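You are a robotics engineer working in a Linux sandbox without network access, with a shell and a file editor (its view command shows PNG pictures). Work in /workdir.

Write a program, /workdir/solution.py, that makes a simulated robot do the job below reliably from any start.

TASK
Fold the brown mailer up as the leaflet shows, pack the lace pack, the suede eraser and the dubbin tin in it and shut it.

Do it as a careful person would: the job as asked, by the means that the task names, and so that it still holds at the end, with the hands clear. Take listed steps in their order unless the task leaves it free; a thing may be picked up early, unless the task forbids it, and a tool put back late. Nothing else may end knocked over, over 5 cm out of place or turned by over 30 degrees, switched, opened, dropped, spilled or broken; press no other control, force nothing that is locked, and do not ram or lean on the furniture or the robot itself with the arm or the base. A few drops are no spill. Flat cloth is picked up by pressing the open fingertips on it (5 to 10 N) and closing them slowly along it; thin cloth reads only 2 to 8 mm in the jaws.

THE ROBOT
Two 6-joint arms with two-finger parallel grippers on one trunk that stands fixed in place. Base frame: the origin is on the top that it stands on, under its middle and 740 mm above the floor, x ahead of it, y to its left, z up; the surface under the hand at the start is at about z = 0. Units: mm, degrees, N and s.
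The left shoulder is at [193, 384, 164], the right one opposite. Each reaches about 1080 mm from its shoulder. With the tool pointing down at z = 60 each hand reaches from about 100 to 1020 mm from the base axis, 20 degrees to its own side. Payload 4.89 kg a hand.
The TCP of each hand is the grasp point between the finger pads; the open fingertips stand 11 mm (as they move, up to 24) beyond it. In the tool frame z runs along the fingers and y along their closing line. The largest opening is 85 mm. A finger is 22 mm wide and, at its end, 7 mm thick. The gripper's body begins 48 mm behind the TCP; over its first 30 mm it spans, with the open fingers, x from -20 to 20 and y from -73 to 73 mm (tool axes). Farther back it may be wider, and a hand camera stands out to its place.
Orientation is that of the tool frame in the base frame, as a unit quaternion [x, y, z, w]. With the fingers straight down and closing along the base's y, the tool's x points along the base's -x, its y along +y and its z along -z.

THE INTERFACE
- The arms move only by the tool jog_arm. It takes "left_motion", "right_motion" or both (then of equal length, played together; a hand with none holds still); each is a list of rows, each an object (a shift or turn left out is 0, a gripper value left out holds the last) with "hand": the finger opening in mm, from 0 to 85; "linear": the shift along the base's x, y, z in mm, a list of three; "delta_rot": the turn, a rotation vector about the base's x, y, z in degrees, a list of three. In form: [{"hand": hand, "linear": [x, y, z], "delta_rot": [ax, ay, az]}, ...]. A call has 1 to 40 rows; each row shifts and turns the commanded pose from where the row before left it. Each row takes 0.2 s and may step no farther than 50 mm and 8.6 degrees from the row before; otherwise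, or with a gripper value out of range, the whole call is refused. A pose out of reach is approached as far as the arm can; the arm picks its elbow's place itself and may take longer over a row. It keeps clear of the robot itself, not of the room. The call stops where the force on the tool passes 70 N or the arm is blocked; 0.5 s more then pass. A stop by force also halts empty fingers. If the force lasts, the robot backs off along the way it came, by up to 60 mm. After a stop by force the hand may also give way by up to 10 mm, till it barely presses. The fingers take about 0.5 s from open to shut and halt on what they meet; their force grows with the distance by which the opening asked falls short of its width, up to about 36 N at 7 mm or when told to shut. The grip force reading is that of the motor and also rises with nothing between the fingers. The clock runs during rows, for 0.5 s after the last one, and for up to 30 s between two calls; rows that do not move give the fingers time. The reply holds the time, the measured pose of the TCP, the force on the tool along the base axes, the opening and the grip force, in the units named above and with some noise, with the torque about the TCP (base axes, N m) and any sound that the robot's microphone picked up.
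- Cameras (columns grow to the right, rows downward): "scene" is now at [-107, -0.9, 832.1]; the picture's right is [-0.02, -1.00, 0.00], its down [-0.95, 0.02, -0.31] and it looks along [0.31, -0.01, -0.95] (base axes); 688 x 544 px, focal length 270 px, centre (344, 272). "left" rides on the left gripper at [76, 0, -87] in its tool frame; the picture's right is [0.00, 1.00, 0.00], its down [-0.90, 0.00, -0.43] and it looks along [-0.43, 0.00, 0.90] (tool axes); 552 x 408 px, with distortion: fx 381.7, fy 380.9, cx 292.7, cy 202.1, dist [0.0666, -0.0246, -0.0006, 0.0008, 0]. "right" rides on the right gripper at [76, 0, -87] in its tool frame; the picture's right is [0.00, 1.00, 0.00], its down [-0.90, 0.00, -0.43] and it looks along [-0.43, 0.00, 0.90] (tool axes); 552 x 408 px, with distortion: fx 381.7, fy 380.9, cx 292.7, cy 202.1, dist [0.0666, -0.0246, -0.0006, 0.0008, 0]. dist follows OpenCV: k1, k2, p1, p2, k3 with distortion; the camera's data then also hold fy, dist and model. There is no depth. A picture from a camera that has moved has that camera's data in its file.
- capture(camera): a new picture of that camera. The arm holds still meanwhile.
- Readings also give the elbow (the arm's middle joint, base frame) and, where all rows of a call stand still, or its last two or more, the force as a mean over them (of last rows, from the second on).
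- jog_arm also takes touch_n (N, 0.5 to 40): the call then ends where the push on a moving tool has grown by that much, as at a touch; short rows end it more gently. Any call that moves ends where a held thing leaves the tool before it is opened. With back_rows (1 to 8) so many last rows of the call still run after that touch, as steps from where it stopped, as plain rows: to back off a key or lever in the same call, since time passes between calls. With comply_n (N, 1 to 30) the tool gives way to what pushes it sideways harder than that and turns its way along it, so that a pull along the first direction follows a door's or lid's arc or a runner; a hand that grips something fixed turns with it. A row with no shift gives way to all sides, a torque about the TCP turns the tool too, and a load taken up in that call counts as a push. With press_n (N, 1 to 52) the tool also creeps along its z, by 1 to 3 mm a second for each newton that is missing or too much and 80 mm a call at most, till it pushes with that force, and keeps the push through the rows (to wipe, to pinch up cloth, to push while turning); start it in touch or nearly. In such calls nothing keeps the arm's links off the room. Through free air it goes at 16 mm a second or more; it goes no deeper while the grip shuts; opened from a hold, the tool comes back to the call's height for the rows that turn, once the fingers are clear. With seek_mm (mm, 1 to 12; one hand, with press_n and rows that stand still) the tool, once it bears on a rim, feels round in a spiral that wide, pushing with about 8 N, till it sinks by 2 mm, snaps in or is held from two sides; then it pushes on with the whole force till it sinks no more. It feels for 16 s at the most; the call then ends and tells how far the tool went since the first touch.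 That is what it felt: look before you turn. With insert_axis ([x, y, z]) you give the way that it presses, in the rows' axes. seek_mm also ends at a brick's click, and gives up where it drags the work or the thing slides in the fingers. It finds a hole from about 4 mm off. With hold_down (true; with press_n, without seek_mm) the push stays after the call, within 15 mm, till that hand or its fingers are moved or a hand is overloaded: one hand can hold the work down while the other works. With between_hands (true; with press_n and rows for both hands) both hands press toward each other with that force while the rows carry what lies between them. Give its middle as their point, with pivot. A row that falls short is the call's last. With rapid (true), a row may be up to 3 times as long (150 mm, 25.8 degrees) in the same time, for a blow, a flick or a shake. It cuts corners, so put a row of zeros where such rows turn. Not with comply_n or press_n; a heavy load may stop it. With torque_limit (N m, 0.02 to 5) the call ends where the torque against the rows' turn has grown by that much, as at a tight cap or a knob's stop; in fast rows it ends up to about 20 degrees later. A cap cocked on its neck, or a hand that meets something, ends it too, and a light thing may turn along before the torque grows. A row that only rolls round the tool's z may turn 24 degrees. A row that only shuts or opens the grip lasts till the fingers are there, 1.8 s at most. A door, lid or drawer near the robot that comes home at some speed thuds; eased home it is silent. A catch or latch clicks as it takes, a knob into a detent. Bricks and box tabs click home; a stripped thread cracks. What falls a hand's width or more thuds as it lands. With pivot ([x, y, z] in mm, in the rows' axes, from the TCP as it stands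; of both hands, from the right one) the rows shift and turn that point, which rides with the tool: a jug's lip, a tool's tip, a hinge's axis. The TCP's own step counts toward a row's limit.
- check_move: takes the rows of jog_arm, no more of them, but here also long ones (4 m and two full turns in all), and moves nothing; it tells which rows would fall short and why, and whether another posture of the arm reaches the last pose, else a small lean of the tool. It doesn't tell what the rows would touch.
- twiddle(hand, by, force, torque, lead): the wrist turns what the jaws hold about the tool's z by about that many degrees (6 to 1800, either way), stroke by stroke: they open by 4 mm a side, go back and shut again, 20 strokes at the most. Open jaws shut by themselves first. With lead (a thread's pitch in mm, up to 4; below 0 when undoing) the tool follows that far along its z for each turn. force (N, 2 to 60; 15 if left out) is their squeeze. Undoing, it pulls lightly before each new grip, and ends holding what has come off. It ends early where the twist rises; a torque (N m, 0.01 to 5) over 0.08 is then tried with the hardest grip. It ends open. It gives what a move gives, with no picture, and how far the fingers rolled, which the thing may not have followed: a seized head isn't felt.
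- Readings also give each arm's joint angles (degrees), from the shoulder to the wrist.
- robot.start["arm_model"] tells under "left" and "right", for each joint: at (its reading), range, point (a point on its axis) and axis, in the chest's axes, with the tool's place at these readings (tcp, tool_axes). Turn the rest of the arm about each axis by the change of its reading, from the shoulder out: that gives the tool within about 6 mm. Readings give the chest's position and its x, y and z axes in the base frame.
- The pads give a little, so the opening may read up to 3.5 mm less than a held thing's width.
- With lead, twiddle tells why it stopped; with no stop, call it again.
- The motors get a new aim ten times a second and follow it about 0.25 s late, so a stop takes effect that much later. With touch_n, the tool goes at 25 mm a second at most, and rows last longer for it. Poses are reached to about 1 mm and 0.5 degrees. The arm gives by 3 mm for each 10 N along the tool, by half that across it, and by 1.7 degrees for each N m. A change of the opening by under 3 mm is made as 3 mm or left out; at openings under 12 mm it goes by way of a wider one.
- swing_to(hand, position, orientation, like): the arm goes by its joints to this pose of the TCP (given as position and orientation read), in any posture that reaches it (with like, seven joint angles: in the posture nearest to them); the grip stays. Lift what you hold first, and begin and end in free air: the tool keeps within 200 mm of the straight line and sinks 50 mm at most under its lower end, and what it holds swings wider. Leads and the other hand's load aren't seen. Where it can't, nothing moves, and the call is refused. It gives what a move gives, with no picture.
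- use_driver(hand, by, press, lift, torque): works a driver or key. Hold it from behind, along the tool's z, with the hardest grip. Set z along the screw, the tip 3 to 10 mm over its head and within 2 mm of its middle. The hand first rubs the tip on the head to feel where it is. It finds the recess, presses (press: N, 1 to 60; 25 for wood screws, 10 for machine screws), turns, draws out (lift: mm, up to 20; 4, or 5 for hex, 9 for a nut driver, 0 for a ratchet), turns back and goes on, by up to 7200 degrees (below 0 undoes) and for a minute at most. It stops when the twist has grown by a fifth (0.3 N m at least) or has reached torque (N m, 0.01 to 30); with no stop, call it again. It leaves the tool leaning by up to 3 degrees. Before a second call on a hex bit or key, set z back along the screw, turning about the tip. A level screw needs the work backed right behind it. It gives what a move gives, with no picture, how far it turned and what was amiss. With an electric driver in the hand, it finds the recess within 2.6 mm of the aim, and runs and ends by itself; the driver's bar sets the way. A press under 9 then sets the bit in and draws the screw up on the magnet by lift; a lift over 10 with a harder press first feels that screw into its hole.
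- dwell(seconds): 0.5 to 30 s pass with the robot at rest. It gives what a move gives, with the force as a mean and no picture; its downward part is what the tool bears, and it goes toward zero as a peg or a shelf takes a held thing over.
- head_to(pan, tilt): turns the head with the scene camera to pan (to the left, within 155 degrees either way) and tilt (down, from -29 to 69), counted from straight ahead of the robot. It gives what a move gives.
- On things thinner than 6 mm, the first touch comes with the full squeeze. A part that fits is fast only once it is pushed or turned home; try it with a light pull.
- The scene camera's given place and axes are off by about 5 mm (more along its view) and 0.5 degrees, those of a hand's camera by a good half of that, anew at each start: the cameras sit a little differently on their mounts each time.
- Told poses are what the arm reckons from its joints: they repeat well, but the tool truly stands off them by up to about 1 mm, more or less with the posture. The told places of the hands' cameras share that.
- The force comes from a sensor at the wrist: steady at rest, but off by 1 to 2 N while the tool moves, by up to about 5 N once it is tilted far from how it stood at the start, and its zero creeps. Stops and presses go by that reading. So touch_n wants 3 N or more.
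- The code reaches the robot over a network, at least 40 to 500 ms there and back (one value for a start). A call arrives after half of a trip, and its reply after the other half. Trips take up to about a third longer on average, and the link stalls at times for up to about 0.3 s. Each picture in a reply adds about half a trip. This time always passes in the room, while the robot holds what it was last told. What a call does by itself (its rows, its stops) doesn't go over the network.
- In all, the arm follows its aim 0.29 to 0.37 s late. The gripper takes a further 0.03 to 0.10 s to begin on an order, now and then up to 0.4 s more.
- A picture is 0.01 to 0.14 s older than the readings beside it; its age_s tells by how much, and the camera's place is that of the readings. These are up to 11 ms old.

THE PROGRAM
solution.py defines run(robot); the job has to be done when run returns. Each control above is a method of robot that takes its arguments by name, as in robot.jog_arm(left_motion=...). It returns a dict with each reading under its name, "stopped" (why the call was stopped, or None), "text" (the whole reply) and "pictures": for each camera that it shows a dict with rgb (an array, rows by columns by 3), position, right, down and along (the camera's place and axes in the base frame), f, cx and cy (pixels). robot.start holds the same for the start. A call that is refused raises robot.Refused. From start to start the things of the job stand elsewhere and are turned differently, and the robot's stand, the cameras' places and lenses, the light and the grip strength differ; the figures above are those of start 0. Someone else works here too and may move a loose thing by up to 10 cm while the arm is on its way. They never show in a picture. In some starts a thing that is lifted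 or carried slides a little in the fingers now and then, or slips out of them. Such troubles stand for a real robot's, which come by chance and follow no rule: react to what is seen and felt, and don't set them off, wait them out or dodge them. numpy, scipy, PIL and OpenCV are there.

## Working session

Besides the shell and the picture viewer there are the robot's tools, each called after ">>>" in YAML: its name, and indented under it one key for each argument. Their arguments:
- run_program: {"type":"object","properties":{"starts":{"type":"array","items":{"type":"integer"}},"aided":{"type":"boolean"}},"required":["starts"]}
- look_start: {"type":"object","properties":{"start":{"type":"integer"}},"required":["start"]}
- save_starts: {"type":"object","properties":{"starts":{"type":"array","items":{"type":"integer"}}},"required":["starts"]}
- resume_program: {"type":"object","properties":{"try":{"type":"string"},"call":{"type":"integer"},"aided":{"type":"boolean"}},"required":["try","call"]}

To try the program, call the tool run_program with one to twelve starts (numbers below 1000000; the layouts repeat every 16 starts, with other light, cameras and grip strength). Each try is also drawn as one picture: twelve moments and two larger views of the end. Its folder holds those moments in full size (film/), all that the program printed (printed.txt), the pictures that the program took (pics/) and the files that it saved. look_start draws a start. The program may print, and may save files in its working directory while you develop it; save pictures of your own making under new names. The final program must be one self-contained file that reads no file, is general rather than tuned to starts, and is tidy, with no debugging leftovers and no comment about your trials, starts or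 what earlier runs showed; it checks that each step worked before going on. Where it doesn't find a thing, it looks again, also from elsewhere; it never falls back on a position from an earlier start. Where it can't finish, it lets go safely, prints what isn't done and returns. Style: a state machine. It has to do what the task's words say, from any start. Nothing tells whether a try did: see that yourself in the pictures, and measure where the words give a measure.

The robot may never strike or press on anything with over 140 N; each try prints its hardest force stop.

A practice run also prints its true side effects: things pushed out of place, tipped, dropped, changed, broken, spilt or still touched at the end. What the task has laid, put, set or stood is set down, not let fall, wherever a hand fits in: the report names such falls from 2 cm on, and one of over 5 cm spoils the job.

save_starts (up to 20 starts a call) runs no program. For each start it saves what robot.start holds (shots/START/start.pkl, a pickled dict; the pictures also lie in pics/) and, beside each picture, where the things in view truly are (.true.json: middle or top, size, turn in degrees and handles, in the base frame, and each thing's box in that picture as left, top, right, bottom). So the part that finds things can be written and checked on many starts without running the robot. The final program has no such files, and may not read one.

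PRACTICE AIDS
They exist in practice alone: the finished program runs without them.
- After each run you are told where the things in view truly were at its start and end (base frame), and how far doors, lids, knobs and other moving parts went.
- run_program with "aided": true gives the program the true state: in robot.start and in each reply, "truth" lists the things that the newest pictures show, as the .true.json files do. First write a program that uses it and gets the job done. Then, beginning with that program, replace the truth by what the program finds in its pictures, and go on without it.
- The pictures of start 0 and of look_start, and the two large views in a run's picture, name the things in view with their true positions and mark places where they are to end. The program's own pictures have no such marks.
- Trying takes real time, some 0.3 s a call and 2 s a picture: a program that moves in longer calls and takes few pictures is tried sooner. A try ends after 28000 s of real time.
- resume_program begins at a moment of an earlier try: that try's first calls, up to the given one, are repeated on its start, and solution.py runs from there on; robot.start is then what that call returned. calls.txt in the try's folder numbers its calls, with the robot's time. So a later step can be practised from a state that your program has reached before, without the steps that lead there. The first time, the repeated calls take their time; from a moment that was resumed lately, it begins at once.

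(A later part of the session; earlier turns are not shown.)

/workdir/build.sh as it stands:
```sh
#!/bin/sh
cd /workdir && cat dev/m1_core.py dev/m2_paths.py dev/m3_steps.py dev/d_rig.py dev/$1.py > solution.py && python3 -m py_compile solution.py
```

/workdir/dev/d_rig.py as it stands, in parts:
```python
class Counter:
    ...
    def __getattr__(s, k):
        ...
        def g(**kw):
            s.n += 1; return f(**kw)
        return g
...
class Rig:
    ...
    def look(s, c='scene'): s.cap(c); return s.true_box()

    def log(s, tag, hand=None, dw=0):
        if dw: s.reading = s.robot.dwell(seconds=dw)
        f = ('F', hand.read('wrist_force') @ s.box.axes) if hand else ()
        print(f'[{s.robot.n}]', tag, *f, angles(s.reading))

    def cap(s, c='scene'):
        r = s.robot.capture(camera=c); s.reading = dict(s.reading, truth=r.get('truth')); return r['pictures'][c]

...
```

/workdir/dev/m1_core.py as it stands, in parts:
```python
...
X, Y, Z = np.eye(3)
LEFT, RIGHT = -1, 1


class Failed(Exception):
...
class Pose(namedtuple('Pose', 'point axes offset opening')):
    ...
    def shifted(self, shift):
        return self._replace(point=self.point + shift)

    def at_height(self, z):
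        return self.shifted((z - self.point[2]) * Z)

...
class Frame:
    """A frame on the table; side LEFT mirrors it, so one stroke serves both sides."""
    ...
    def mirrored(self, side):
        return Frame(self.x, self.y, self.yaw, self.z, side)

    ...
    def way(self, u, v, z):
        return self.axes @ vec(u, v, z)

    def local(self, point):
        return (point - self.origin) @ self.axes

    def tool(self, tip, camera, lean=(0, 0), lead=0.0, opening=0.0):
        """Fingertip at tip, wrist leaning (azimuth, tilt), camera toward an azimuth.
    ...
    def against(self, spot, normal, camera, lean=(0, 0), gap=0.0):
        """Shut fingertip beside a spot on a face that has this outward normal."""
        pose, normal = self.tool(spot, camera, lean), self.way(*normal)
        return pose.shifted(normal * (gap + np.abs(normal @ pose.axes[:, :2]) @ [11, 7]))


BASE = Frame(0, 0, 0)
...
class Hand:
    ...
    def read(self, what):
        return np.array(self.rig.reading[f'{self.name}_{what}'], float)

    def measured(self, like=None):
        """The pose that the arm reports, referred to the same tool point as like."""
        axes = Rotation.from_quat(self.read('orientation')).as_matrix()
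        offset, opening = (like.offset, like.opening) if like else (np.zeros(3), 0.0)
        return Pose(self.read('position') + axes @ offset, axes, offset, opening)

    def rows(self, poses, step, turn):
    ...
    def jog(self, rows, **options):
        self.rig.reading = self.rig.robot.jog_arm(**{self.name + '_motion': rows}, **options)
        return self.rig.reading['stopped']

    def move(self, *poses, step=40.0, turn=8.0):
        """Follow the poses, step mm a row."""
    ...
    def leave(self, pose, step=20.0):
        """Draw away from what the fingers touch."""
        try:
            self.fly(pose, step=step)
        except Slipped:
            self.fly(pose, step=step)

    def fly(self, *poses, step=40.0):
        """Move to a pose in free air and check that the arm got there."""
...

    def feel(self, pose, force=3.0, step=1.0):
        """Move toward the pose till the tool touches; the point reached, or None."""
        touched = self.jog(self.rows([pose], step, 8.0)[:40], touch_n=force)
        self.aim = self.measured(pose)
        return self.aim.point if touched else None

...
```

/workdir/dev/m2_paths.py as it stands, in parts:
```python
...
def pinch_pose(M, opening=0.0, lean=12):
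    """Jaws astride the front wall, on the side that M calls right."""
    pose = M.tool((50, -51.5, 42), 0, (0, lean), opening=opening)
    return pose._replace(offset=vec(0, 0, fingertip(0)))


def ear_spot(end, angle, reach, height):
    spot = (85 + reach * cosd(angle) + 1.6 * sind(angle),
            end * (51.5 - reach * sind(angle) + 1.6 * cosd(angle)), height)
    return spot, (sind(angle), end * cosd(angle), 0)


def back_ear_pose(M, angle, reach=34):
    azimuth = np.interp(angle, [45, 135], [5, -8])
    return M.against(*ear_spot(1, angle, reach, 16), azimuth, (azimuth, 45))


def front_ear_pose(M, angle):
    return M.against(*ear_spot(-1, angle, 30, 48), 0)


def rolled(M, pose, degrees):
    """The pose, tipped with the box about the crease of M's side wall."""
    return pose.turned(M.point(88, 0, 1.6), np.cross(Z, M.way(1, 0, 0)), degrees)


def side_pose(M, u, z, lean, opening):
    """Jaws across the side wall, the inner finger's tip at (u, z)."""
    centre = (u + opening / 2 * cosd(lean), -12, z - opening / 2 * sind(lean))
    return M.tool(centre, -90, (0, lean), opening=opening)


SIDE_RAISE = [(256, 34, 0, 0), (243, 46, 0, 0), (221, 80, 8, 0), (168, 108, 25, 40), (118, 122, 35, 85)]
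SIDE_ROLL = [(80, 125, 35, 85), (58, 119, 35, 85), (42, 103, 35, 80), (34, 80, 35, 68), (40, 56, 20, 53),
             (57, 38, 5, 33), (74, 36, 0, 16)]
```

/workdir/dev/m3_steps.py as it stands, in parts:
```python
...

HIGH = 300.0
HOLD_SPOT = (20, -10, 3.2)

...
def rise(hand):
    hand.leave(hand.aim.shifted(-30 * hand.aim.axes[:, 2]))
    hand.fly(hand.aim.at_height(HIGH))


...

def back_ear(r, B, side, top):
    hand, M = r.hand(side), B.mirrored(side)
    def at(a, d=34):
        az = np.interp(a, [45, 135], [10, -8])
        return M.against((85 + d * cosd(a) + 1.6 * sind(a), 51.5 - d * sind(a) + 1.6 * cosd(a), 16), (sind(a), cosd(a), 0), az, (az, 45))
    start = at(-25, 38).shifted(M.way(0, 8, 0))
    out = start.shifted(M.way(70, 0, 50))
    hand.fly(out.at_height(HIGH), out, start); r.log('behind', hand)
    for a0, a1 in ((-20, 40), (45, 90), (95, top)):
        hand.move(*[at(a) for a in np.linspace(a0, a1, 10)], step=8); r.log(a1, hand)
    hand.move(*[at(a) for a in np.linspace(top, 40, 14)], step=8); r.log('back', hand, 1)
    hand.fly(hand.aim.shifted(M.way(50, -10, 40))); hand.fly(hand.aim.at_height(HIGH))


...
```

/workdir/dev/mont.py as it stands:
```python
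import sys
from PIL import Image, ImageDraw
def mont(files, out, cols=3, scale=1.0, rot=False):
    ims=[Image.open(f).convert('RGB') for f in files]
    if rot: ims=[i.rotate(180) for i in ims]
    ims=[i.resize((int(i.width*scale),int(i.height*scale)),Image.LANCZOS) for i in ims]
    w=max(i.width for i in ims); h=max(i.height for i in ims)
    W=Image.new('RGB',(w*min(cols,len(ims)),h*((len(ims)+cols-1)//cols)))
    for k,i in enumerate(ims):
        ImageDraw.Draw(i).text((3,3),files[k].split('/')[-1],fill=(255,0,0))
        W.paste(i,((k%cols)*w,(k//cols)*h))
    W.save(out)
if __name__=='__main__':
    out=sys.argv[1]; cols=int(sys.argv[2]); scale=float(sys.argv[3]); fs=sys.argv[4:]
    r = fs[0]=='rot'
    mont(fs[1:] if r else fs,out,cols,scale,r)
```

```bash
cd /workdir; python3 - <<'E'
s=open('dev/m2_paths.py').read()
s=s.replace('''    azimuth = np.interp(angle, [45, 135], [5, -8])
    return M.against(*ear_spot(1, angle, reach, 16), azimuth, (azimuth, 45))''','''    return M.against(*ear_spot(1, angle, reach, 16), -5, (-5, 45))''')
open('dev/m2_paths.py','w').write(s)
s=open('dev/m3_steps.py').read()
s=s[:s.index('def back_ear(')]
s+='''def pinch(r, B, side):
    hand, M = r.hand(side), B.mirrored(side)
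    pose = pinch_pose(M, 50)
    hand.fly(hand.aim.at_height(HIGH), pose.at_height(HIGH), pose)
    hand.move(pinch_pose(M)); hand.jog([{'hand': 0}] * 3)
    r.log(('pinched', hand.read('opening')), hand)


def let_go(r, B, side):
    hand, M = r.hand(side), B.mirrored(side)
    hand.move(pinch_pose(M, 40)); hand.jog([{}] * 3)
    hand.leave(pinch_pose(M, 40).at_height(HIGH))
    hand.aim = hand.aim._replace(opening=0)


def slide(r, B, side, goal):
    hand = r.hand(side)
    there = pinch_pose(goal.mirrored(side))
    hand.move(hand.aim.shifted(2 * Z), there.shifted(2 * Z), there, step=10, turn=3); r.log('slid', hand)
    hand.fly(there)
    return goal


def back_ear(r, B, side, top=135):
    hand, M = r.hand(side), B.mirrored(side)
    start = back_ear_pose(M, -22, 38).shifted(M.way(0, 9, 0))
    out = start.shifted(M.way(70, 0, 50))
    hand.fly(hand.aim.at_height(HIGH), out.at_height(HIGH), out, start); r.log('behind', hand)
    hand.move(*[back_ear_pose(M, a) for a in np.linspace(-20, top, 26)], step=8); r.log(top, hand)
    hand.move(*[back_ear_pose(M, a) for a in np.linspace(top, 40, 14)], step=8); r.log('back', hand, 1)
    hand.fly(hand.aim.shifted(M.way(50, -10, 40))); hand.fly(hand.aim.at_height(HIGH))


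def front_ear(r, B, side, top=165):
    hand, M = r.hand(side), B.mirrored(side)
    start = front_ear_pose(M, -45)
    hand.fly(hand.aim.at_height(HIGH), start.at_height(HIGH), start); r.log('behind', hand)
    hand.move(*[front_ear_pose(M, a) for a in np.linspace(-40, 90, 16)], step=8); r.log(90, hand)
    hand.move(*[front_ear_pose(M, a) for a in np.linspace(95, top, 12)], step=8); r.log(top, hand)
    hand.move(*[front_ear_pose(M, a) for a in np.linspace(top, 75, 12)], step=8); r.log('back', hand, 1)
    hand.fly(hand.aim.at_height(HIGH))


def roll(r, B, side, top=60):
    hand, M = r.hand(-side), B.mirrored(side)
    home = hand.aim
    up = lambda a: rolled(M, home, a).shifted(min(a / 5, 1.5) * Z)
    hand.move(*[up(a) for a in np.arange(3, 31, 3)]); r.log('roll 30', hand)
    hand.move(*[up(a) for a in np.arange(33, top + 1, 3)]); r.log('rolled', hand); r.cap()
    hand.move(*[up(a) for a in np.arange(top, -1, -3)]); r.log('rolled back', hand, 1)
    hand.fly(home)


def side_wall(r, B, side):
    hand, M = r.hand(side), B.mirrored(side)
    start = side_pose(M, *SIDE_RAISE[0])
    hand.fly(hand.aim.at_height(HIGH), start.at_height(HIGH), start)
    for q in SIDE_RAISE[1:] + SIDE_ROLL:
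        hand.move(side_pose(M, *q), step=7, turn=4); r.log(q, hand)
    r.cap(hand.name)
    hand.move(side_pose(M, 85, 36, 0, 0)); hand.jog([{'hand': 0}] * 3); r.log(('squeezed', hand.read('opening'), r.reading['text'][-200:]), hand)
    hand.move(side_pose(M, 70, 36, 0, 30)); hand.jog([{}] * 3); r.log('opened', hand)
    hand.leave(hand.aim.at_height(HIGH)); r.log('off', hand)
    hand.aim = hand.aim._replace(opening=0)
'''
open('dev/m3_steps.py','w').write(s)
s=open('dev/d_rig.py').read()
s=s.replace("s.n += 1; return f(**kw)","s.n += 1; rep = f(**kw)\n            if 'ound' in rep.get('text', '') or 'click' in rep.get('text', ''): print('   TEXT', [l for l in rep['text'].splitlines() if 'ound' in l or 'click' in l])\n            return rep")
open('dev/d_rig.py','w').write(s)
E
sed -i "s/, r.reading\['text'\]\[-200:\]//" dev/m3_steps.py
cat > dev/e9.py <<'E'
def run(robot):
    r = Rig(robot); L, R = r.left, r.right
    R.aim = R.aim._replace(opening=0); L.aim = L.aim._replace(opening=0)
    rise(L); B = r.look()
    pinch(r, B, LEFT)
    B = slide(r, B, LEFT, Frame(282, -78, -78)); r.look(); r.log('S1')
    back_ear(r, B, RIGHT); front_ear(r, B, RIGHT); r.look(); r.log('ears')
    B = slide(r, B, LEFT, Frame(295, -75, -93))
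    let_go(r, B, LEFT); r.look(); r.log('let go')
    pinch(r, B, RIGHT)
    back_ear(r, B, LEFT); front_ear(r, B, LEFT); r.look(); r.log('ears')
    roll(r, B, LEFT); r.look(); r.log('rolled')
    side_wall(r, B, LEFT); r.look(); r.log('side')
E
./build.sh e9
```

```text
(no output)
```

>>> resume_program:
  try: "029_start0"
  call: 141
  aided: true

```text
start 0: the program crashed; ended at 299 s after 5 calls; force stops 1, the hardest at 70 N; side effects: none; picture: runs/032_start0/film.png
truly, at the start (base frame, mm): brown mailer middle [152.0, -126.0, 2.0], turned -92.0 degrees; lace pack middle [188.0, 274.0, 12.0], turned -89.0 degrees; brown mailer inside top [156.0, -126.0, 3.0], turned -92.0 degrees; suede eraser middle [132.0, 271.0, 12.0], turned -84.0 degrees; dubbin tin middle [64.0, 267.0, 13.0], turned -87.0 degrees; mailer leaflet middle [542.0, -4.0, 133.0], turned -85.0 degrees; brown mailer left lid wing middle [332.0, -29.0, 2.0], turned to 0.0 degrees (shut 90.0, open 0.0); brown mailer left back ear middle [244.0, -22.0, 2.0], turned to 0.0 degrees (shut 90.0, open 0.0); orange t-shirt middle [351.0, 300.0, 30.0], its own corners (two of the hem, then the upper outer ends) [[274.0, 321.0, 2.0], [340.0, 271.0, 4.0], [339.0, 214.0, 1.0], [296.0, 389.0, 1.0]], the middle of its top edge [450.0, 275.0, 9.0], 18% lying open; brown mailer tuck flap middle [412.0, -137.0, 2.0], turned to -0.0 degrees (shut 90.0, open 0.0); brown mailer lid middle [329.0, -133.0, 2.0], turned to -0.0 degrees (shut 90.0, open 0.0); brown mailer left inner wall middle [161.0, 81.0, 2.0], turned to 0.0 degrees (shut 90.0, open 0.0); brown mailer left wall top middle [159.0, 41.0, 2.0], turned to 0.0 degrees (shut 90.0, open 0.0); brown mailer left outer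 wall middle [158.0, 0.0, 2.0], turned to -0.0 degrees (shut 90.0, open 0.0); brown mailer back wall middle [241.0, -129.0, 2.0], turned to -0.0 degrees (shut 90.0, open 0.0); door middle [664.0, 950.0, 259.0], turned to 0.0 degrees (shut 0.0, open 100.0)
truly, at the end (base frame, mm): brown mailer middle [276.0, -79.0, 2.0], turned -73.0 degrees; lace pack middle [188.0, 274.0, 12.0], turned -89.0 degrees; brown mailer inside top [280.0, -78.0, 3.0], turned -73.0 degrees; suede eraser middle [132.0, 271.0, 12.0], turned -84.0 degrees; dubbin tin middle [64.0, 267.0, 13.0], turned -87.0 degrees; brown mailer tuck flap middle [354.0, -55.0, 208.0], turned to 1.3 degrees (shut 90.0, open 0.0); brown mailer left lid wing middle [312.0, 42.0, 124.0], turned to -0.0 degrees (shut 90.0, open 0.0); brown mailer lid middle [343.0, -58.0, 125.0], turned to 1.1 degrees (shut 90.0, open 0.0); brown mailer left front ear middle [186.0, 5.0, 37.0], turned to -15.9 degrees (shut 90.0, open 0.0); brown mailer front wall middle [224.0, -95.0, 39.0], turned to 85.5 degrees (shut 90.0, open 0.0); brown mailer right lid wing middle [374.0, -158.0, 124.0], turned to 0.0 degrees (shut 90.0, open 0.0); brown mailer back wall middle [331.0, -62.0, 39.0], turned to 80.7 degrees (shut 90.0, open 0.0); brown mailer left back ear middle [302.0, 42.0, 36.0], turned to -10.5 degrees (shut 90.0, open 0.0); brown mailer right front ear middle [250.0, -199.0, 37.0], turned to -15.9 degrees (shut 90.0, open 0.0); brown mailer left outer wall middle [238.0, 41.0, 2.0], turned to -0.0 degrees (shut 90.0, open 0.0); brown mailer left wall top middle [226.0, 80.0, 2.0], turned to 1.1 degrees (shut 90.0, open 0.0)
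truly, parts that move: brown mailer left lid wing turns from 90 (shut) to 0 (open) degrees: 0 at the start, 0 to 0 on the way, -0 at the end; brown mailer left back ear turns from 90 (shut) to 0 (open) degrees: 0 at the start, -10.5 to 0 on the way, -10.5 at the end; brown mailer tuck flap turns from 90 (shut) to 0 (open) degrees: -0 at the start, -0 to 1.4 on the way, 1.3 at the end; brown mailer lid turns from 90 (shut) to 0 (open) degrees: -0 at the start, -0 to 1.3 on the way, 1.1 at the end; brown mailer left inner wall turns from 90 (shut) to 0 (open) degrees: 0 at the start, 0 to 0 on the way, -0 at the end; brown mailer left wall top turns from 90 (shut) to 0 (open) degrees: 0 at the start, 0 to 1.1 on the way, 1.1 at the end; brown mailer left outer wall turns from 90 (shut) to 0 (open) degrees: -0 at the start, -0 to -0 on the way, -0 at the end; brown mailer back wall turns from 90 (shut) to 0 (open) degrees: -0 at the start, -0 to 81.8 on the way, 80.7 at the end
Traceback (most recent call last):
  File "solution.py", line 488, in run
    pinch(r, B, LEFT)
    ~~~~~^^^^^^^^^^^^
  File "solution.py", line 377, in pinch
    hand.fly(hand.aim.at_height(HIGH), pose.at_height(HIGH), pose)
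    ~~~~~~~~^^^^^^^^^^^^^^^^^^^^^^^^^^^^^^^^^^^^^^^^^^^^^^^^^^^^^^
  File "solution.py", line 165, in fly
    self.move(*poses, step=step)
    ~~~~~~~~~^^^^^^^^^^^^^^^^^^^
  File "solution.py", line 152, in move
    raise (Slipped if 'left the tool' in stopped else Failed)(f'{self.name} arm {stopped}')
<run_path>.Failed: left arm stopped in row 8 (left hand): the force on the tool passed its limit at 70 N (the readings are from after the stop); the commanded pose is now the measured one
```

```bash
cd /workdir; cat runs/032_start0/printed.txt | head; tail -6 runs/032_start0/calls.txt; ls runs/032_start0/film runs/032_start0/pics
```

```text
Traceback (most recent call last):
  File "solution.py", line 488, in run
    pinch(r, B, LEFT)
    ~~~~~^^^^^^^^^^^^
  File "solution.py", line 377, in pinch
    hand.fly(hand.aim.at_height(HIGH), pose.at_height(HIGH), pose)
141 292.6 s jog_arm
142 293.8 s jog_arm
143 294.7 s jog_arm
144 297.0 s jog_arm
145 297.1 s capture
146 299.2 s jog_arm
runs/032_start0/film:
00_218s.png
01_231s.png
02_231s.png
03_243s.png
04_257s.png
05_257s.png
06_275s.png
07_275s.png
08_290s.png
09_297s.png
10_297s.png
11_299s.png

runs/032_start0/pics:
184_scene.json
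184_scene.png
```

View /workdir/runs/032_start0/film.png

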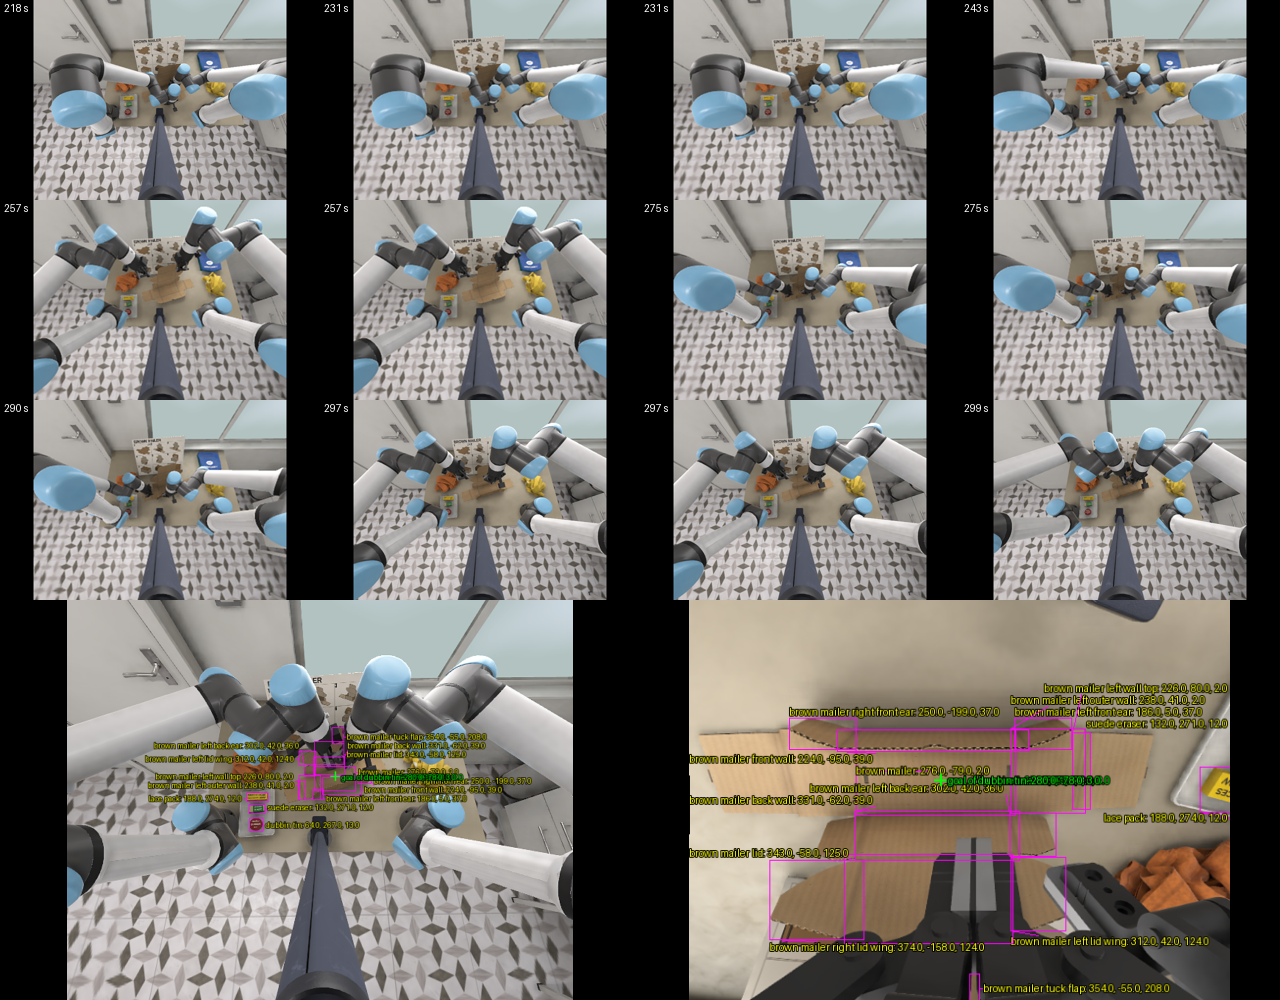

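```bash
cd /workdir
python3 - <<'E'
s=open('dev/m1_core.py').read()
s=s.replace('''    def feel(self, pose''','''    def reach(self, *poses):
        """Travel above everything, and come down to the first pose."""
        self.fly(self.aim.at_height(HIGH), poses[0].at_height(HIGH), *poses)

    def park(self):
        """Rise and clear the way for the other hand."""
        y = 240 if self.name == 'left' else -340
        self.leave(self.aim.shifted(20 * Z))
        self.fly(self.aim.at_height(HIGH), BASE.tool((350, y, HIGH), 110 * np.sign(y), opening=self.aim.opening))

    def feel(self, pose''')
s=s.replace("LEFT, RIGHT = -1, 1\n","LEFT, RIGHT = -1, 1\nHIGH = 290.0\n")
open('dev/m1_core.py','w').write(s)
s=open('dev/m3_steps.py').read()
s=s.replace("HIGH = 300.0\n","")
s=s.replace("""    hand.leave(pinch_pose(M, 40).at_height(HIGH))
    hand.aim = hand.aim._replace(opening=0)""","    hand.park()")
s=s.replace("""r.log('back', hand, 1)
    hand.fly(hand.aim.at_height(HIGH))


def roll""","""r.log('back', hand, 1)
    hand.park()


def roll""")
s=s.replace("""    hand.leave(hand.aim.at_height(HIGH)); r.log('off', hand)
    hand.aim = hand.aim._replace(opening=0)""","    hand.park(); r.log('off', hand)")
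open('dev/m3_steps.py','w').write(s)
E
sed -i 's/    rise(L); B = r.look()/    R.park(); rise(L); B = r.look()/' dev/e9.py; ./build.sh e9
```

```text
(no output)
```

>>> resume_program:
  try: "029_start0"
  call: 141
  aided: true

```text
start 0: the program ran to its end; ended at 455 s after 80 calls; force stops 0; side effects: kit box front is still touched; picture: runs/033_start0/film.png
truly, at the start (base frame, mm): brown mailer middle [152.0, -126.0, 2.0], turned -92.0 degrees; lace pack middle [188.0, 274.0, 12.0], turned -89.0 degrees; brown mailer inside top [156.0, -126.0, 3.0], turned -92.0 degrees; suede eraser middle [132.0, 271.0, 12.0], turned -84.0 degrees; dubbin tin middle [64.0, 267.0, 13.0], turned -87.0 degrees; mailer leaflet middle [542.0, -4.0, 133.0], turned -85.0 degrees; brown mailer left lid wing middle [332.0, -29.0, 2.0], turned to 0.0 degrees (shut 90.0, open 0.0); brown mailer left back ear middle [244.0, -22.0, 2.0], turned to 0.0 degrees (shut 90.0, open 0.0); orange t-shirt middle [351.0, 300.0, 30.0], its own corners (two of the hem, then the upper outer ends) [[274.0, 321.0, 2.0], [340.0, 271.0, 4.0], [339.0, 214.0, 1.0], [296.0, 389.0, 1.0]], the middle of its top edge [450.0, 275.0, 9.0], 18% lying open; brown mailer tuck flap middle [412.0, -137.0, 2.0], turned to -0.0 degrees (shut 90.0, open 0.0); brown mailer lid middle [329.0, -133.0, 2.0], turned to -0.0 degrees (shut 90.0, open 0.0); brown mailer left inner wall middle [161.0, 81.0, 2.0], turned to 0.0 degrees (shut 90.0, open 0.0); brown mailer left wall top middle [159.0, 41.0, 2.0], turned to 0.0 degrees (shut 90.0, open 0.0); brown mailer left outer wall middle [158.0, 0.0, 2.0], turned to -0.0 degrees (shut 90.0, open 0.0); brown mailer back wall middle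 [241.0, -129.0, 2.0], turned to -0.0 degrees (shut 90.0, open 0.0); door middle [664.0, 950.0, 259.0], turned to 0.0 degrees (shut 0.0, open 100.0)
truly, at the end (base frame, mm): brown mailer middle [295.0, -75.0, 2.0], turned -93.0 degrees; lace pack middle [188.0, 274.0, 12.0], turned -89.0 degrees; brown mailer inside top [299.0, -75.0, 3.0], turned -93.0 degrees; suede eraser middle [132.0, 271.0, 12.0], turned -84.0 degrees; dubbin tin middle [64.0, 267.0, 13.0], turned -87.0 degrees; brown mailer right front ear middle [262.0, -159.0, 37.0], turned to 88.2 degrees (shut 90.0, open 0.0); brown mailer front wall middle [243.0, -73.0, 39.0], turned to 90.2 degrees (shut 90.0, open 0.0); brown mailer right back ear middle [337.0, -172.0, 43.0], turned to 66.0 degrees (shut 90.0, open 0.0); brown mailer right outer wall middle [289.0, -201.0, 2.0], turned to 0.5 degrees (shut 90.0, open 0.0); brown mailer back wall middle [361.0, -78.0, 36.0], turned to 66.2 degrees (shut 90.0, open 0.0); brown mailer right wall top middle [287.0, -242.0, 2.0], turned to 0.5 degrees (shut 90.0, open 0.0); brown mailer left front ear middle [270.0, 12.0, 38.0], turned to 87.7 degrees (shut 90.0, open 0.0); brown mailer left inner wall middle [300.0, 27.0, 85.0], turned to 44.2 degrees (shut 90.0, open 0.0); brown mailer right lid wing middle [391.0, -185.0, 115.0], turned to 0.0 degrees (shut 90.0, open 0.0); brown mailer lid middle [396.0, -80.0, 116.0], turned to 0.3 degrees (shut 90.0, open 0.0); brown mailer right inner wall middle [285.0, -282.0, 3.0], turned to 0.3 degrees (shut 90.0, open 0.0)
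truly, parts that move: brown mailer left lid wing turns from 90 (shut) to 0 (open) degrees: 0 at the start, 0 to 0 on the way, -0 at the end; brown mailer left back ear turns from 90 (shut) to 0 (open) degrees: 0 at the start, -10.5 to 130.2 on the way, 88.6 at the end; brown mailer tuck flap turns from 90 (shut) to 0 (open) degrees: -0 at the start, -0 to 1.3 on the way, 1.2 at the end; brown mailer lid turns from 90 (shut) to 0 (open) degrees: -0 at the start, -0 to 1.2 on the way, 0.3 at the end; brown mailer left inner wall turns from 90 (shut) to 0 (open) degrees: 0 at the start, 0 to 80 on the way, 44.2 at the end; brown mailer left wall top turns from 90 (shut) to 0 (open) degrees: 0 at the start, 0 to 95.5 on the way, 77.5 at the end; brown mailer left outer wall turns from 90 (shut) to 0 (open) degrees: -0 at the start, -0.2 to 90.3 on the way, 50.4 at the end; brown mailer back wall turns from 90 (shut) to 0 (open) degrees: -0 at the start, -0 to 86.9 on the way, 66.2 at the end
7] 165 F [-0.8  0.6 -0.1] M[295.0, -75.0, 2.0] y-92.0 t0 | BW=76 FW=90 LBE=67 LFE=169 LWT=1 RBE=66 RFE=88
[49] back F [ 0.2 -0.6 -0.1] M[295.0, -75.0, 2.0] y-93.0 t0 | BW=76 FW=90 LBE=67 LFE=88 LWT=1 RBE=66 RFE=88
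[53] ears M[295.0, -75.0, 2.0] y-93.0 t0 | BW=75 FW=90 LBE=67 LFE=88 RFE=88
[54] roll 30 F [0.3 1.1 1.1] M[295.0, -62.0, 48.0] y-93.0 t29 | BW=75 FW=90 LBE=67 LFE=87 LOW=27 RFE=88
[55] rolled F [0.8 0.3 1.3] M[297.0, -30.0, 79.0] y-93.0 t60 | BW=69 FW=90 LBE=75 LFE=87 LOW=58 RFE=88
[58] rolled back F [-0.5  0.4  0.5] M[295.0, -75.0, 2.0] y-93.0 t0 | BW=71 FW=90 LBE=66 LFE=87 RBE=66 RFE=88
[60] rolled M[295.0, -75.0, 2.0] y-93.0 t0 | BW=71 FW=90 LBE=66 LFE=87 LOW=25 RFE=88
[62] (243, 46, 0, 0) F [-0.5  0.4  0.6] M[295.0, -75.0, 2.0] y-93.0 t0 | BW=71 FW=90 LFE=87 LOW=25 RFE=88
[63] (221, 80, 8, 0) F [ 0.3 -0.6 -0.2] M[295.0, -75.0, 2.0] y-93.0 t0 | BW=71 FW=90 LBE=66 LFE=87 LIW=2 LOW=36 LWT=2 RFE=88
[64] (168, 108, 25, 40) F [ 1.1  0.1 -0.5] M[295.0, -75.0, 2.0] y-93.0 t0 | BW=68 FW=90 LBE=71 LFE=87 LIW=6 LOW=53 LWT=7 RFE=88
[65] (118, 122, 35, 85) F [1.3 0.4 0.6] M[295.0, -75.0, 2.0] y-93.0 t0 | BW=66 FW=90 LBE=82 LFE=88 LIW=5 LOW=75 LWT=6 RFE=88
[66] (80, 125, 35, 85) F [ 0.8  0.5 -0.2] M[295.0, -75.0, 2.0] y-93.0 t0 | BW=66 FW=90 LBE=90 LFE=90 LIW=7 LOW=90 LWT=8 RFE=88
[67] (58, 119, 35, 85) F [0.3 0.3 0.4] M[295.0, -75.0, 2.0] y-93.0 t0 | BW=66 FW=90 LBE=90 LFE=90 LIW=13 LOW=90 LWT=23 RFE=88
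[68] (42, 103, 35, 80) F [0.5 0.1 1.3] M[295.0, -76.0, 2.0] y-93.0 t0 | BW=66 FW=90 LBE=90 LFE=90 LIW=12 LOW=90 LWT=49 RFE=88
[69] (34, 80, 35, 68) F [1.8 0.1 1.3] M[295.0, -75.0, 2.0] y-93.0 t0 | BW=66 FW=90 LBE=90 LFE=90 LIW=11 LOW=90 LWT=77 RFE=88
[70] (40, 56, 20, 53) F [ 1.5 -0.2  2.2] M[295.0, -75.0, 2.0] y-93.0 t0 | BW=66 FW=90 LBE=90 LFE=90 LIW=20 LOW=90 LWT=96 RFE=88
[71] (57, 38, 5, 33) F [ 1.8 -1.7  0.9] M[295.0, -75.0, 2.0] y-93.0 t0 | BW=66 FW=90 LBE=89 LFE=90 LIW=53 LOW=90 LWT=95 RFE=88
[72] (74, 36, 0, 16) F [ 5.6 -1.3  2.2] M[295.0, -74.0, 2.0] y-93.0 t0 | BW=66 FW=90 LBE=89 LFE=89 LIW=69 LOW=89 LWT=95 RFE=88
[75] ('squeezed', array(19.2)) F [ 8.1 -1.7  3.7] M[295.0, -73.0, 2.0] y-93.0 t0 | BW=66 FW=90 LBE=89 LFE=89 LIW=78 LOW=89 LWT=88 RFE=88
[77] opened F [ 1.3 -0.3  0.8] M[295.0, -75.0, 2.0] y-93.0 t0 | BW=66 FW=90 LBE=89 LFE=89 LIW=80 LOW=89 LWT=85 RFE=88
[79] off F [ 0.6 -0.5 -0.2] M[295.0, -75.0, 2.0] y-93.0 t0 | BW=66 FW=90 LFE=88 LIW=44 LOW=50 RFE=88
[80] side M[295.0, -75.0, 2.0] y-93.0 t0 | BW=66 FW=90 LFE=88 LIW=44 LOW=50 RFE=88
```

```bash
cd /workdir; head -24 runs/033_start0/printed.txt | cut -c1-200; ls runs/033_start0/pics; cd runs/033_start0/pics; python3 ../../../dev/mont.py ../../../tmp/m.png 2 1.3 *left.png $(ls *scene.png | tail -1)
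```

```text
[9] ('pinched', array(3.)) F [ 0.7 -0.2  1. ] M[277.0, -80.0, 2.0] y-73.0 t0 | BW=79 FW=90 LBE=-10 LFE=-16 LWT=1 L=1 RFE=-16
[10] slid F [ 0.9 -0.8  0.5] M[283.0, -79.0, 2.0] y-78.0 t0 | BW=78 FW=90 LBE=-10 LFE=-16 LWT=1 L=1 RFE=-16
[13] S1 M[283.0, -78.0, 2.0] y-78.0 t0 | BW=78 FW=90 LBE=-10 LFE=-16 LWT=1 L=1 RBE=-10 RFE=-16 TF=1
[14] behind F [-1.2 -0.2 -0.8] M[282.0, -78.0, 2.0] y-78.0 t0 | BW=78 FW=90 LBE=-10 LFE=-16 LWT=1 RBE=-10 RFE=-16
[15] 135 F [ 0.4 -0.1 -0.2] M[282.0, -78.0, 2.0] y-78.0 t0 | BW=86 FW=90 LBE=-10 LFE=-16 RBE=129 RFE=-16
[17] back F [-1.1 -0.5 -1. ] M[282.0, -78.0, 2.0] y-78.0 t0 | BW=77 FW=90 LBE=-10 LFE=-16 LWT=1 RBE=66 RFE=-16
[20] behind F [-1.   0.9  0.6] M[282.0, -78.0, 2.0] y-78.0 t0 | BW=76 FW=90 LBE=-10 LFE=-16 LWT=1 RBE=66 RFE=-16
[21] 90 F [2.  0.7 0.1] M[282.0, -78.0, 2.0] y-77.0 t0 | BW=75 FW=90 LBE=-10 LFE=-16 LWT=1 RBE=66 RFE=89
[22] 165 F [ 0.4  2.3 -0.4] M[281.0, -79.0, 2.0] y-78.0 t0 | BW=75 FW=90 LBE=-10 LFE=-16 LWT=1 RBE=66 RFE=170
[24] back F [-0.8  1.1 -0.1] M[282.0, -78.0, 2.0] y-78.0 t0 | BW=74 FW=90 LBE=-10 LFE=-16 LWT=1 RBE=66 RFE=88
[27] ears M[282.0, -79.0, 2.0] y-78.0 t0 | BW=74 FW=90 LBE=-10 LFE=-16 LWT=1 RBE=66 RFE=88 TF=1
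[28] slid F [ 0.  -1.8  6.5] M[294.0, -76.0, 2.0] y-93.0 t0 | BW=73 FW=90 LBE=-10 LFE=-16 LWT=1 RBE=66 RFE=88 TF=1
[35] let go M[294.0, -75.0, 2.0] y-93.0 t0 | RBE=66 RFE=88 TF=1
[38] ('pinched', array(3.)) F [-1.3  0.7  0.5] M[295.0, -75.0, 2.0] y-93.0 t0 | BW=73 FW=90 LFE=-16 RBE=66 RFE=88
[39] behind F [2.3 0.3 0.1] M[295.0, -75.0, 2.0] y-93.0 t0 | BW=73 FW=90 LBE=-9 LWT=1 RBE=66 RFE=88
[40] 135 F [ 1.2 -0.   0.6] M[295.0, -76.0, 2.0] y-93.0 t0 | BW=87 FW=90 LBE=130 LFE=-16 LWT=1 RBE=66 RFE=88
[42] back F [ 2.6  0.5 -0.2] M[295.0, -75.0, 2.0] y-93.0 t0 | BW=79 FW=90 LBE=67 LFE=-16 LWT=1 RBE=66 RFE=88
[45] behind F [0.3 0.  0.4] M[295.0, -75.0, 2.0] y-93.0 t0 | BW=78 FW=90 LBE=67 LFE=-16 LWT=1 RBE=66 RFE=88
[46] 90 F [-1.7 -1.6  0.2] M[296.0, -76.0, 2.0] y-93.0 t0 | BW=76 FW=90 LBE=67 LFE=88 LWT=1 RBE=66 RFE=88
[47] 165 F [-0.8  0.6 -0.1] M[295.0, -75.0, 2.0] y-92.0 t0 | BW=76 FW=90 LBE=67 LFE=169 LWT=1 RBE=66 RFE=88
[49] back F [ 0.2 -0.6 -0.1] M[295.0, -75.0, 2.0] y-93.0 t0 | BW=76 FW=90 LBE=67 LFE=88 LWT=1 RBE=66 RFE=88
[53] ears M[295.0, -75.0, 2.0] y-93.0 t0 | BW=75 FW=90 LBE=67 LFE=88 RFE=88
[54] roll 30 F [0.3 1.1 1.1] M[295.0, -62.0, 48.0] y-93.0 t29 | BW=75 FW=90 LBE=67 LFE=87 LOW=27 RFE=88
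[55] rolled F [0.8 0.3 1.3] M[297.0, -30.0, 79.0] y-93.0 t60 | BW=69 FW=90 LBE=75 LFE=87 LOW=58 RFE=88
187_scene.json
187_scene.png
194_scene.json
194_scene.png
210_scene.json
210_scene.png
218_scene.json
218_scene.png
238_scene.json
238_scene.png
241_scene.json
241_scene.png
245_scene.json
245_scene.png
259_left.json
259_left.png
266_scene.json
266_scene.png
```

View /workdir/tmp/m.png

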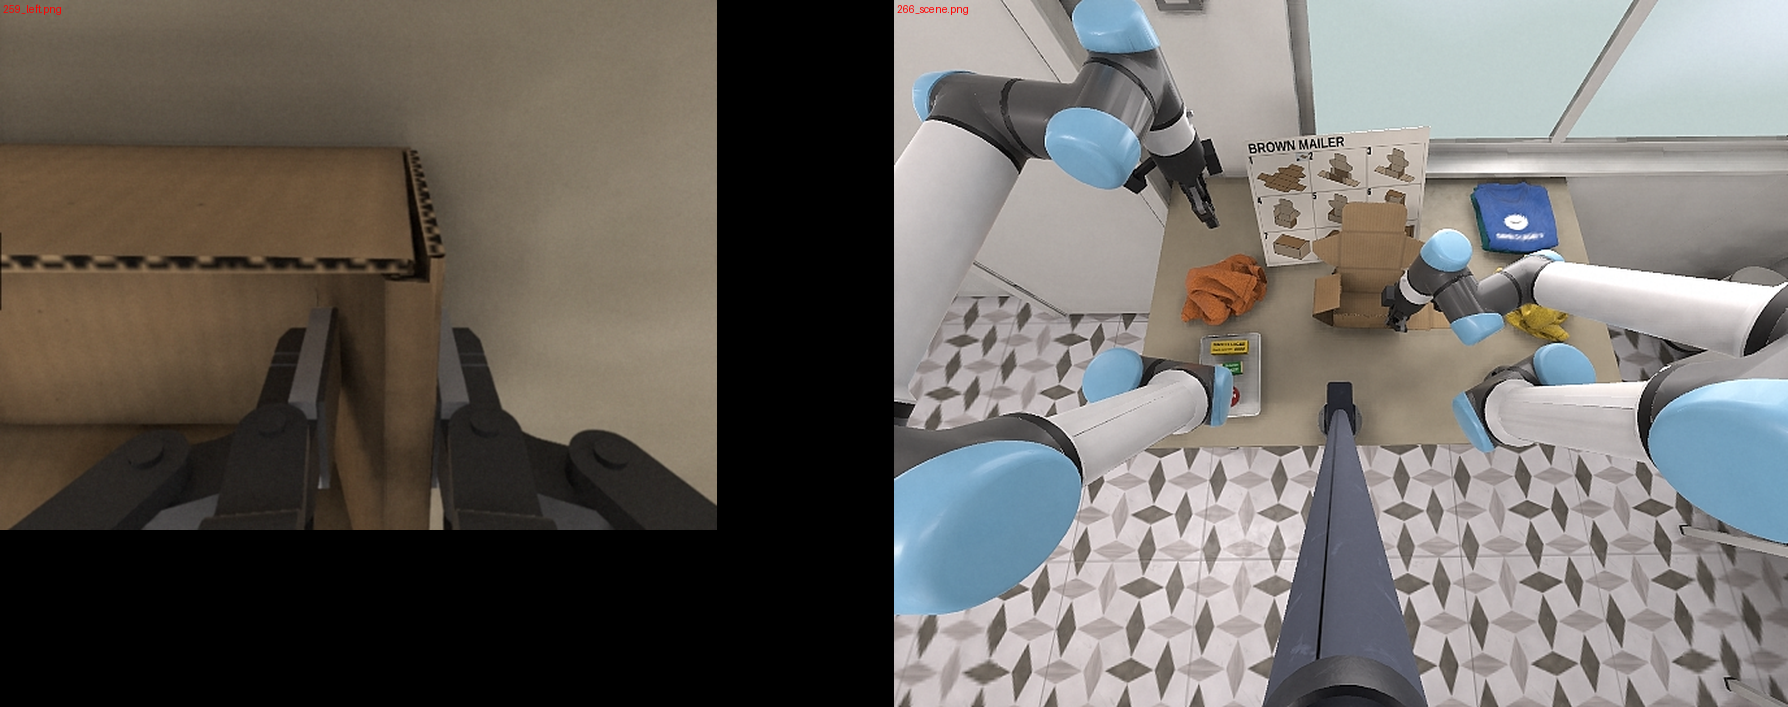

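```bash
cd /workdir
cat > dev/e10.py <<'E'
def run(robot):
    r = Rig(robot); L, R = r.left, r.right
    B = Frame(295, -75, -93); M = B.mirrored(LEFT); r.box = B
    L.aim = L.measured(side_pose(M, 74, 36, 0, 16))
    L.move(side_pose(M, 58, 36, 0, 33), side_pose(M, 58, 14, 0, 33), step=4); r.log('low', L)
    for g in (26, 20, 14, 0):
        L.move(side_pose(M, 88 - max(g, 10) + (5 if g == 0 else 0), 14, 0, g)); L.jog([{'hand': g}] * 3); r.log((g, L.read('opening'), L.read('grasp_force')), L)
    print(r.reading['text'][:1500])
    r.cap('left')
    L.move(side_pose(M, 70, 14, 0, 30)); L.jog([{}] * 3); r.log('opened', L)
    L.park(); r.look(); r.log('off')
E
./build.sh e10
```

```text
(no output)
```

>>> resume_program:
  try: "033_start0"
  call: 213
  aided: true

```text
start 0: the program crashed; ended at 451 s after 4 calls; force stops 0; side effects: kit box front is still touched; kit box left side is still touched; picture: runs/034_start0/film.png
truly, at the start (base frame, mm): brown mailer middle [152.0, -126.0, 2.0], turned -92.0 degrees; lace pack middle [188.0, 274.0, 12.0], turned -89.0 degrees; brown mailer inside top [156.0, -126.0, 3.0], turned -92.0 degrees; suede eraser middle [132.0, 271.0, 12.0], turned -84.0 degrees; dubbin tin middle [64.0, 267.0, 13.0], turned -87.0 degrees; mailer leaflet middle [542.0, -4.0, 133.0], turned -85.0 degrees; brown mailer left lid wing middle [332.0, -29.0, 2.0], turned to 0.0 degrees (shut 90.0, open 0.0); brown mailer left back ear middle [244.0, -22.0, 2.0], turned to 0.0 degrees (shut 90.0, open 0.0); orange t-shirt middle [351.0, 300.0, 30.0], its own corners (two of the hem, then the upper outer ends) [[274.0, 321.0, 2.0], [340.0, 271.0, 4.0], [339.0, 214.0, 1.0], [296.0, 389.0, 1.0]], the middle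 of its top edge [450.0, 275.0, 9.0], 18% lying open; brown mailer tuck flap middle [412.0, -137.0, 2.0], turned to -0.0 degrees (shut 90.0, open 0.0); brown mailer lid middle [329.0, -133.0, 2.0], turned to -0.0 degrees (shut 90.0, open 0.0); brown mailer left inner wall middle [161.0, 81.0, 2.0], turned to 0.0 degrees (shut 90.0, open 0.0); brown mailer left wall top middle [159.0, 41.0, 2.0], turned to 0.0 degrees (shut 90.0, open 0.0); brown mailer left outer wall middle [158.0, 0.0, 2.0], turned to -0.0 degrees (shut 90.0, open 0.0); brown mailer back wall middle [241.0, -129.0, 2.0], turned to -0.0 degrees (shut 90.0, open 0.0); door middle [664.0, 950.0, 259.0], turned to 0.0 degrees (shut 0.0, open 100.0)
truly, at the end (base frame, mm): brown mailer middle [295.0, -76.0, 2.0], turned -93.0 degrees; lace pack middle [188.0, 274.0, 12.0], turned -89.0 degrees; brown mailer inside top [299.0, -76.0, 3.0], turned -93.0 degrees; suede eraser middle [132.0, 271.0, 12.0], turned -84.0 degrees; dubbin tin middle [64.0, 267.0, 13.0], turned -87.0 degrees; brown mailer left inner wall middle [299.0, 4.0, 43.0], turned to 105.5 degrees (shut 90.0, open 0.0); brown mailer left outer wall middle [299.0, 13.0, 40.0], turned to 89.8 degrees (shut 90.0, open 0.0); brown mailer left front ear middle [271.0, 11.0, 38.0], turned to 89.5 degrees (shut 90.0, open 0.0); brown mailer left wall top middle [299.0, 9.0, 78.0], turned to 70.4 degrees (shut 90.0, open 0.0); brown mailer right front ear middle [262.0, -160.0, 37.0], turned to 88.2 degrees (shut 90.0, open 0.0); brown mailer left back ear middle [344.0, 7.0, 44.0], turned to 89.4 degrees (shut 90.0, open 0.0); brown mailer front wall middle [244.0, -73.0, 39.0], turned to 90.2 degrees (shut 90.0, open 0.0); brown mailer right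 back ear middle [337.0, -172.0, 43.0], turned to 66.0 degrees (shut 90.0, open 0.0); brown mailer right outer wall middle [289.0, -201.0, 2.0], turned to 0.3 degrees (shut 90.0, open 0.0); brown mailer back wall middle [362.0, -79.0, 36.0], turned to 66.2 degrees (shut 90.0, open 0.0); brown mailer right wall top middle [287.0, -242.0, 2.0], turned to 0.5 degrees (shut 90.0, open 0.0)
truly, parts that move: brown mailer left lid wing turns from 90 (shut) to 0 (open) degrees: 0 at the start, 0 to 0 on the way, -0 at the end; brown mailer left back ear turns from 90 (shut) to 0 (open) degrees: 0 at the start, -10.5 to 130.2 on the way, 89.4 at the end; brown mailer tuck flap turns from 90 (shut) to 0 (open) degrees: -0 at the start, -0 to 1.3 on the way, 1.1 at the end; brown mailer lid turns from 90 (shut) to 0 (open) degrees: -0 at the start, -0 to 1.2 on the way, 0.2 at the end; brown mailer left inner wall turns from 90 (shut) to 0 (open) degrees: 0 at the start, 0 to 105.5 on the way, 105.5 at the end; brown mailer left wall top turns from 90 (shut) to 0 (open) degrees: 0 at the start, 0 to 95.5 on the way, 70.4 at the end; brown mailer left outer wall turns from 90 (shut) to 0 (open) degrees: -0 at the start, -0.2 to 90.3 on the way, 89.8 at the end; brown mailer back wall turns from 90 (shut) to 0 (open) degrees: -0 at the start, -0 to 86.9 on the way, 66.2 at the end
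[1] low F [ 0.3 -1.4  7.8] M[295.0, -75.0, 2.0] y-93.0 t0 | BW=66 FW=90 LBE=89 LFE=89 LIW=66 LOW=89 LWT=95 RFE=88
[3] (26, array(25.5), array(7.)) F [-0.6  0.1  2.3] M[295.0, -75.0, 2.0] y-93.0 t0 | BW=66 FW=90 LBE=90 LFE=90 LIW=80 LOW=90 LWT=85 RFE=88
Traceback (most recent call last):
  File "solution.py", line 498, in run
    L.move(side_pose(M, 88 - max(g, 10) + (5 if g == 0 else 0), 14, 0, g)); L.jog([{'hand': g}] * 3); r.log((g, L.read('opening'), L.read('grasp_force')), L)
    ~~~~~~^^^^^^^^^^^^^^^^^^^^^^^^^^^^^^^^^^^^^^^^^^^^^^^^^^^^^^^^^^^^^^^^
  File "solution.py", line 153, in move
    raise (Slipped if 'left the tool' in stopped else Failed)(f'{self.name} arm {stopped}')
<run_path>.Slipped: left arm stopped in row 1 (left hand): the held thing left the tool; the commanded pose is now the measured one
```

```bash
cd /workdir; cat > dev/e10.py <<'E'
def run(robot):
    r = Rig(robot); L, R = r.left, r.right
    B = Frame(295, -75, -93); M = B.mirrored(LEFT); r.box = B
    L.aim = L.measured(side_pose(M, 74, 36, 0, 16))
    L.move(side_pose(M, 58, 36, 0, 33), side_pose(M, 58, 20, 0, 33), step=4); r.log('low', L)
    goal = side_pose(M, 84.5, 20, 0, 0)
    print(L.jog(L.rows([goal], 3, 8) + [{'hand': 0}] * 3)); L.aim = L.measured(goal)
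    r.log((L.read('opening'), L.read('grasp_force'), M.local(L.aim.point)), L)
    print(L.jog([{'hand': 0}] * 3)); r.log((L.read('opening'), L.read('grasp_force')), L)
    print(r.reading['text'][:300])
    r.cap('left')
    L.jog([{'hand': 20}] * 3);  r.log((L.read('opening'), L.read('grasp_force')), L)
    L.aim = L.aim._replace(opening=20)
    L.park(); r.look(); r.log('off')
E
./build.sh e10
```

```text
(no output)
```

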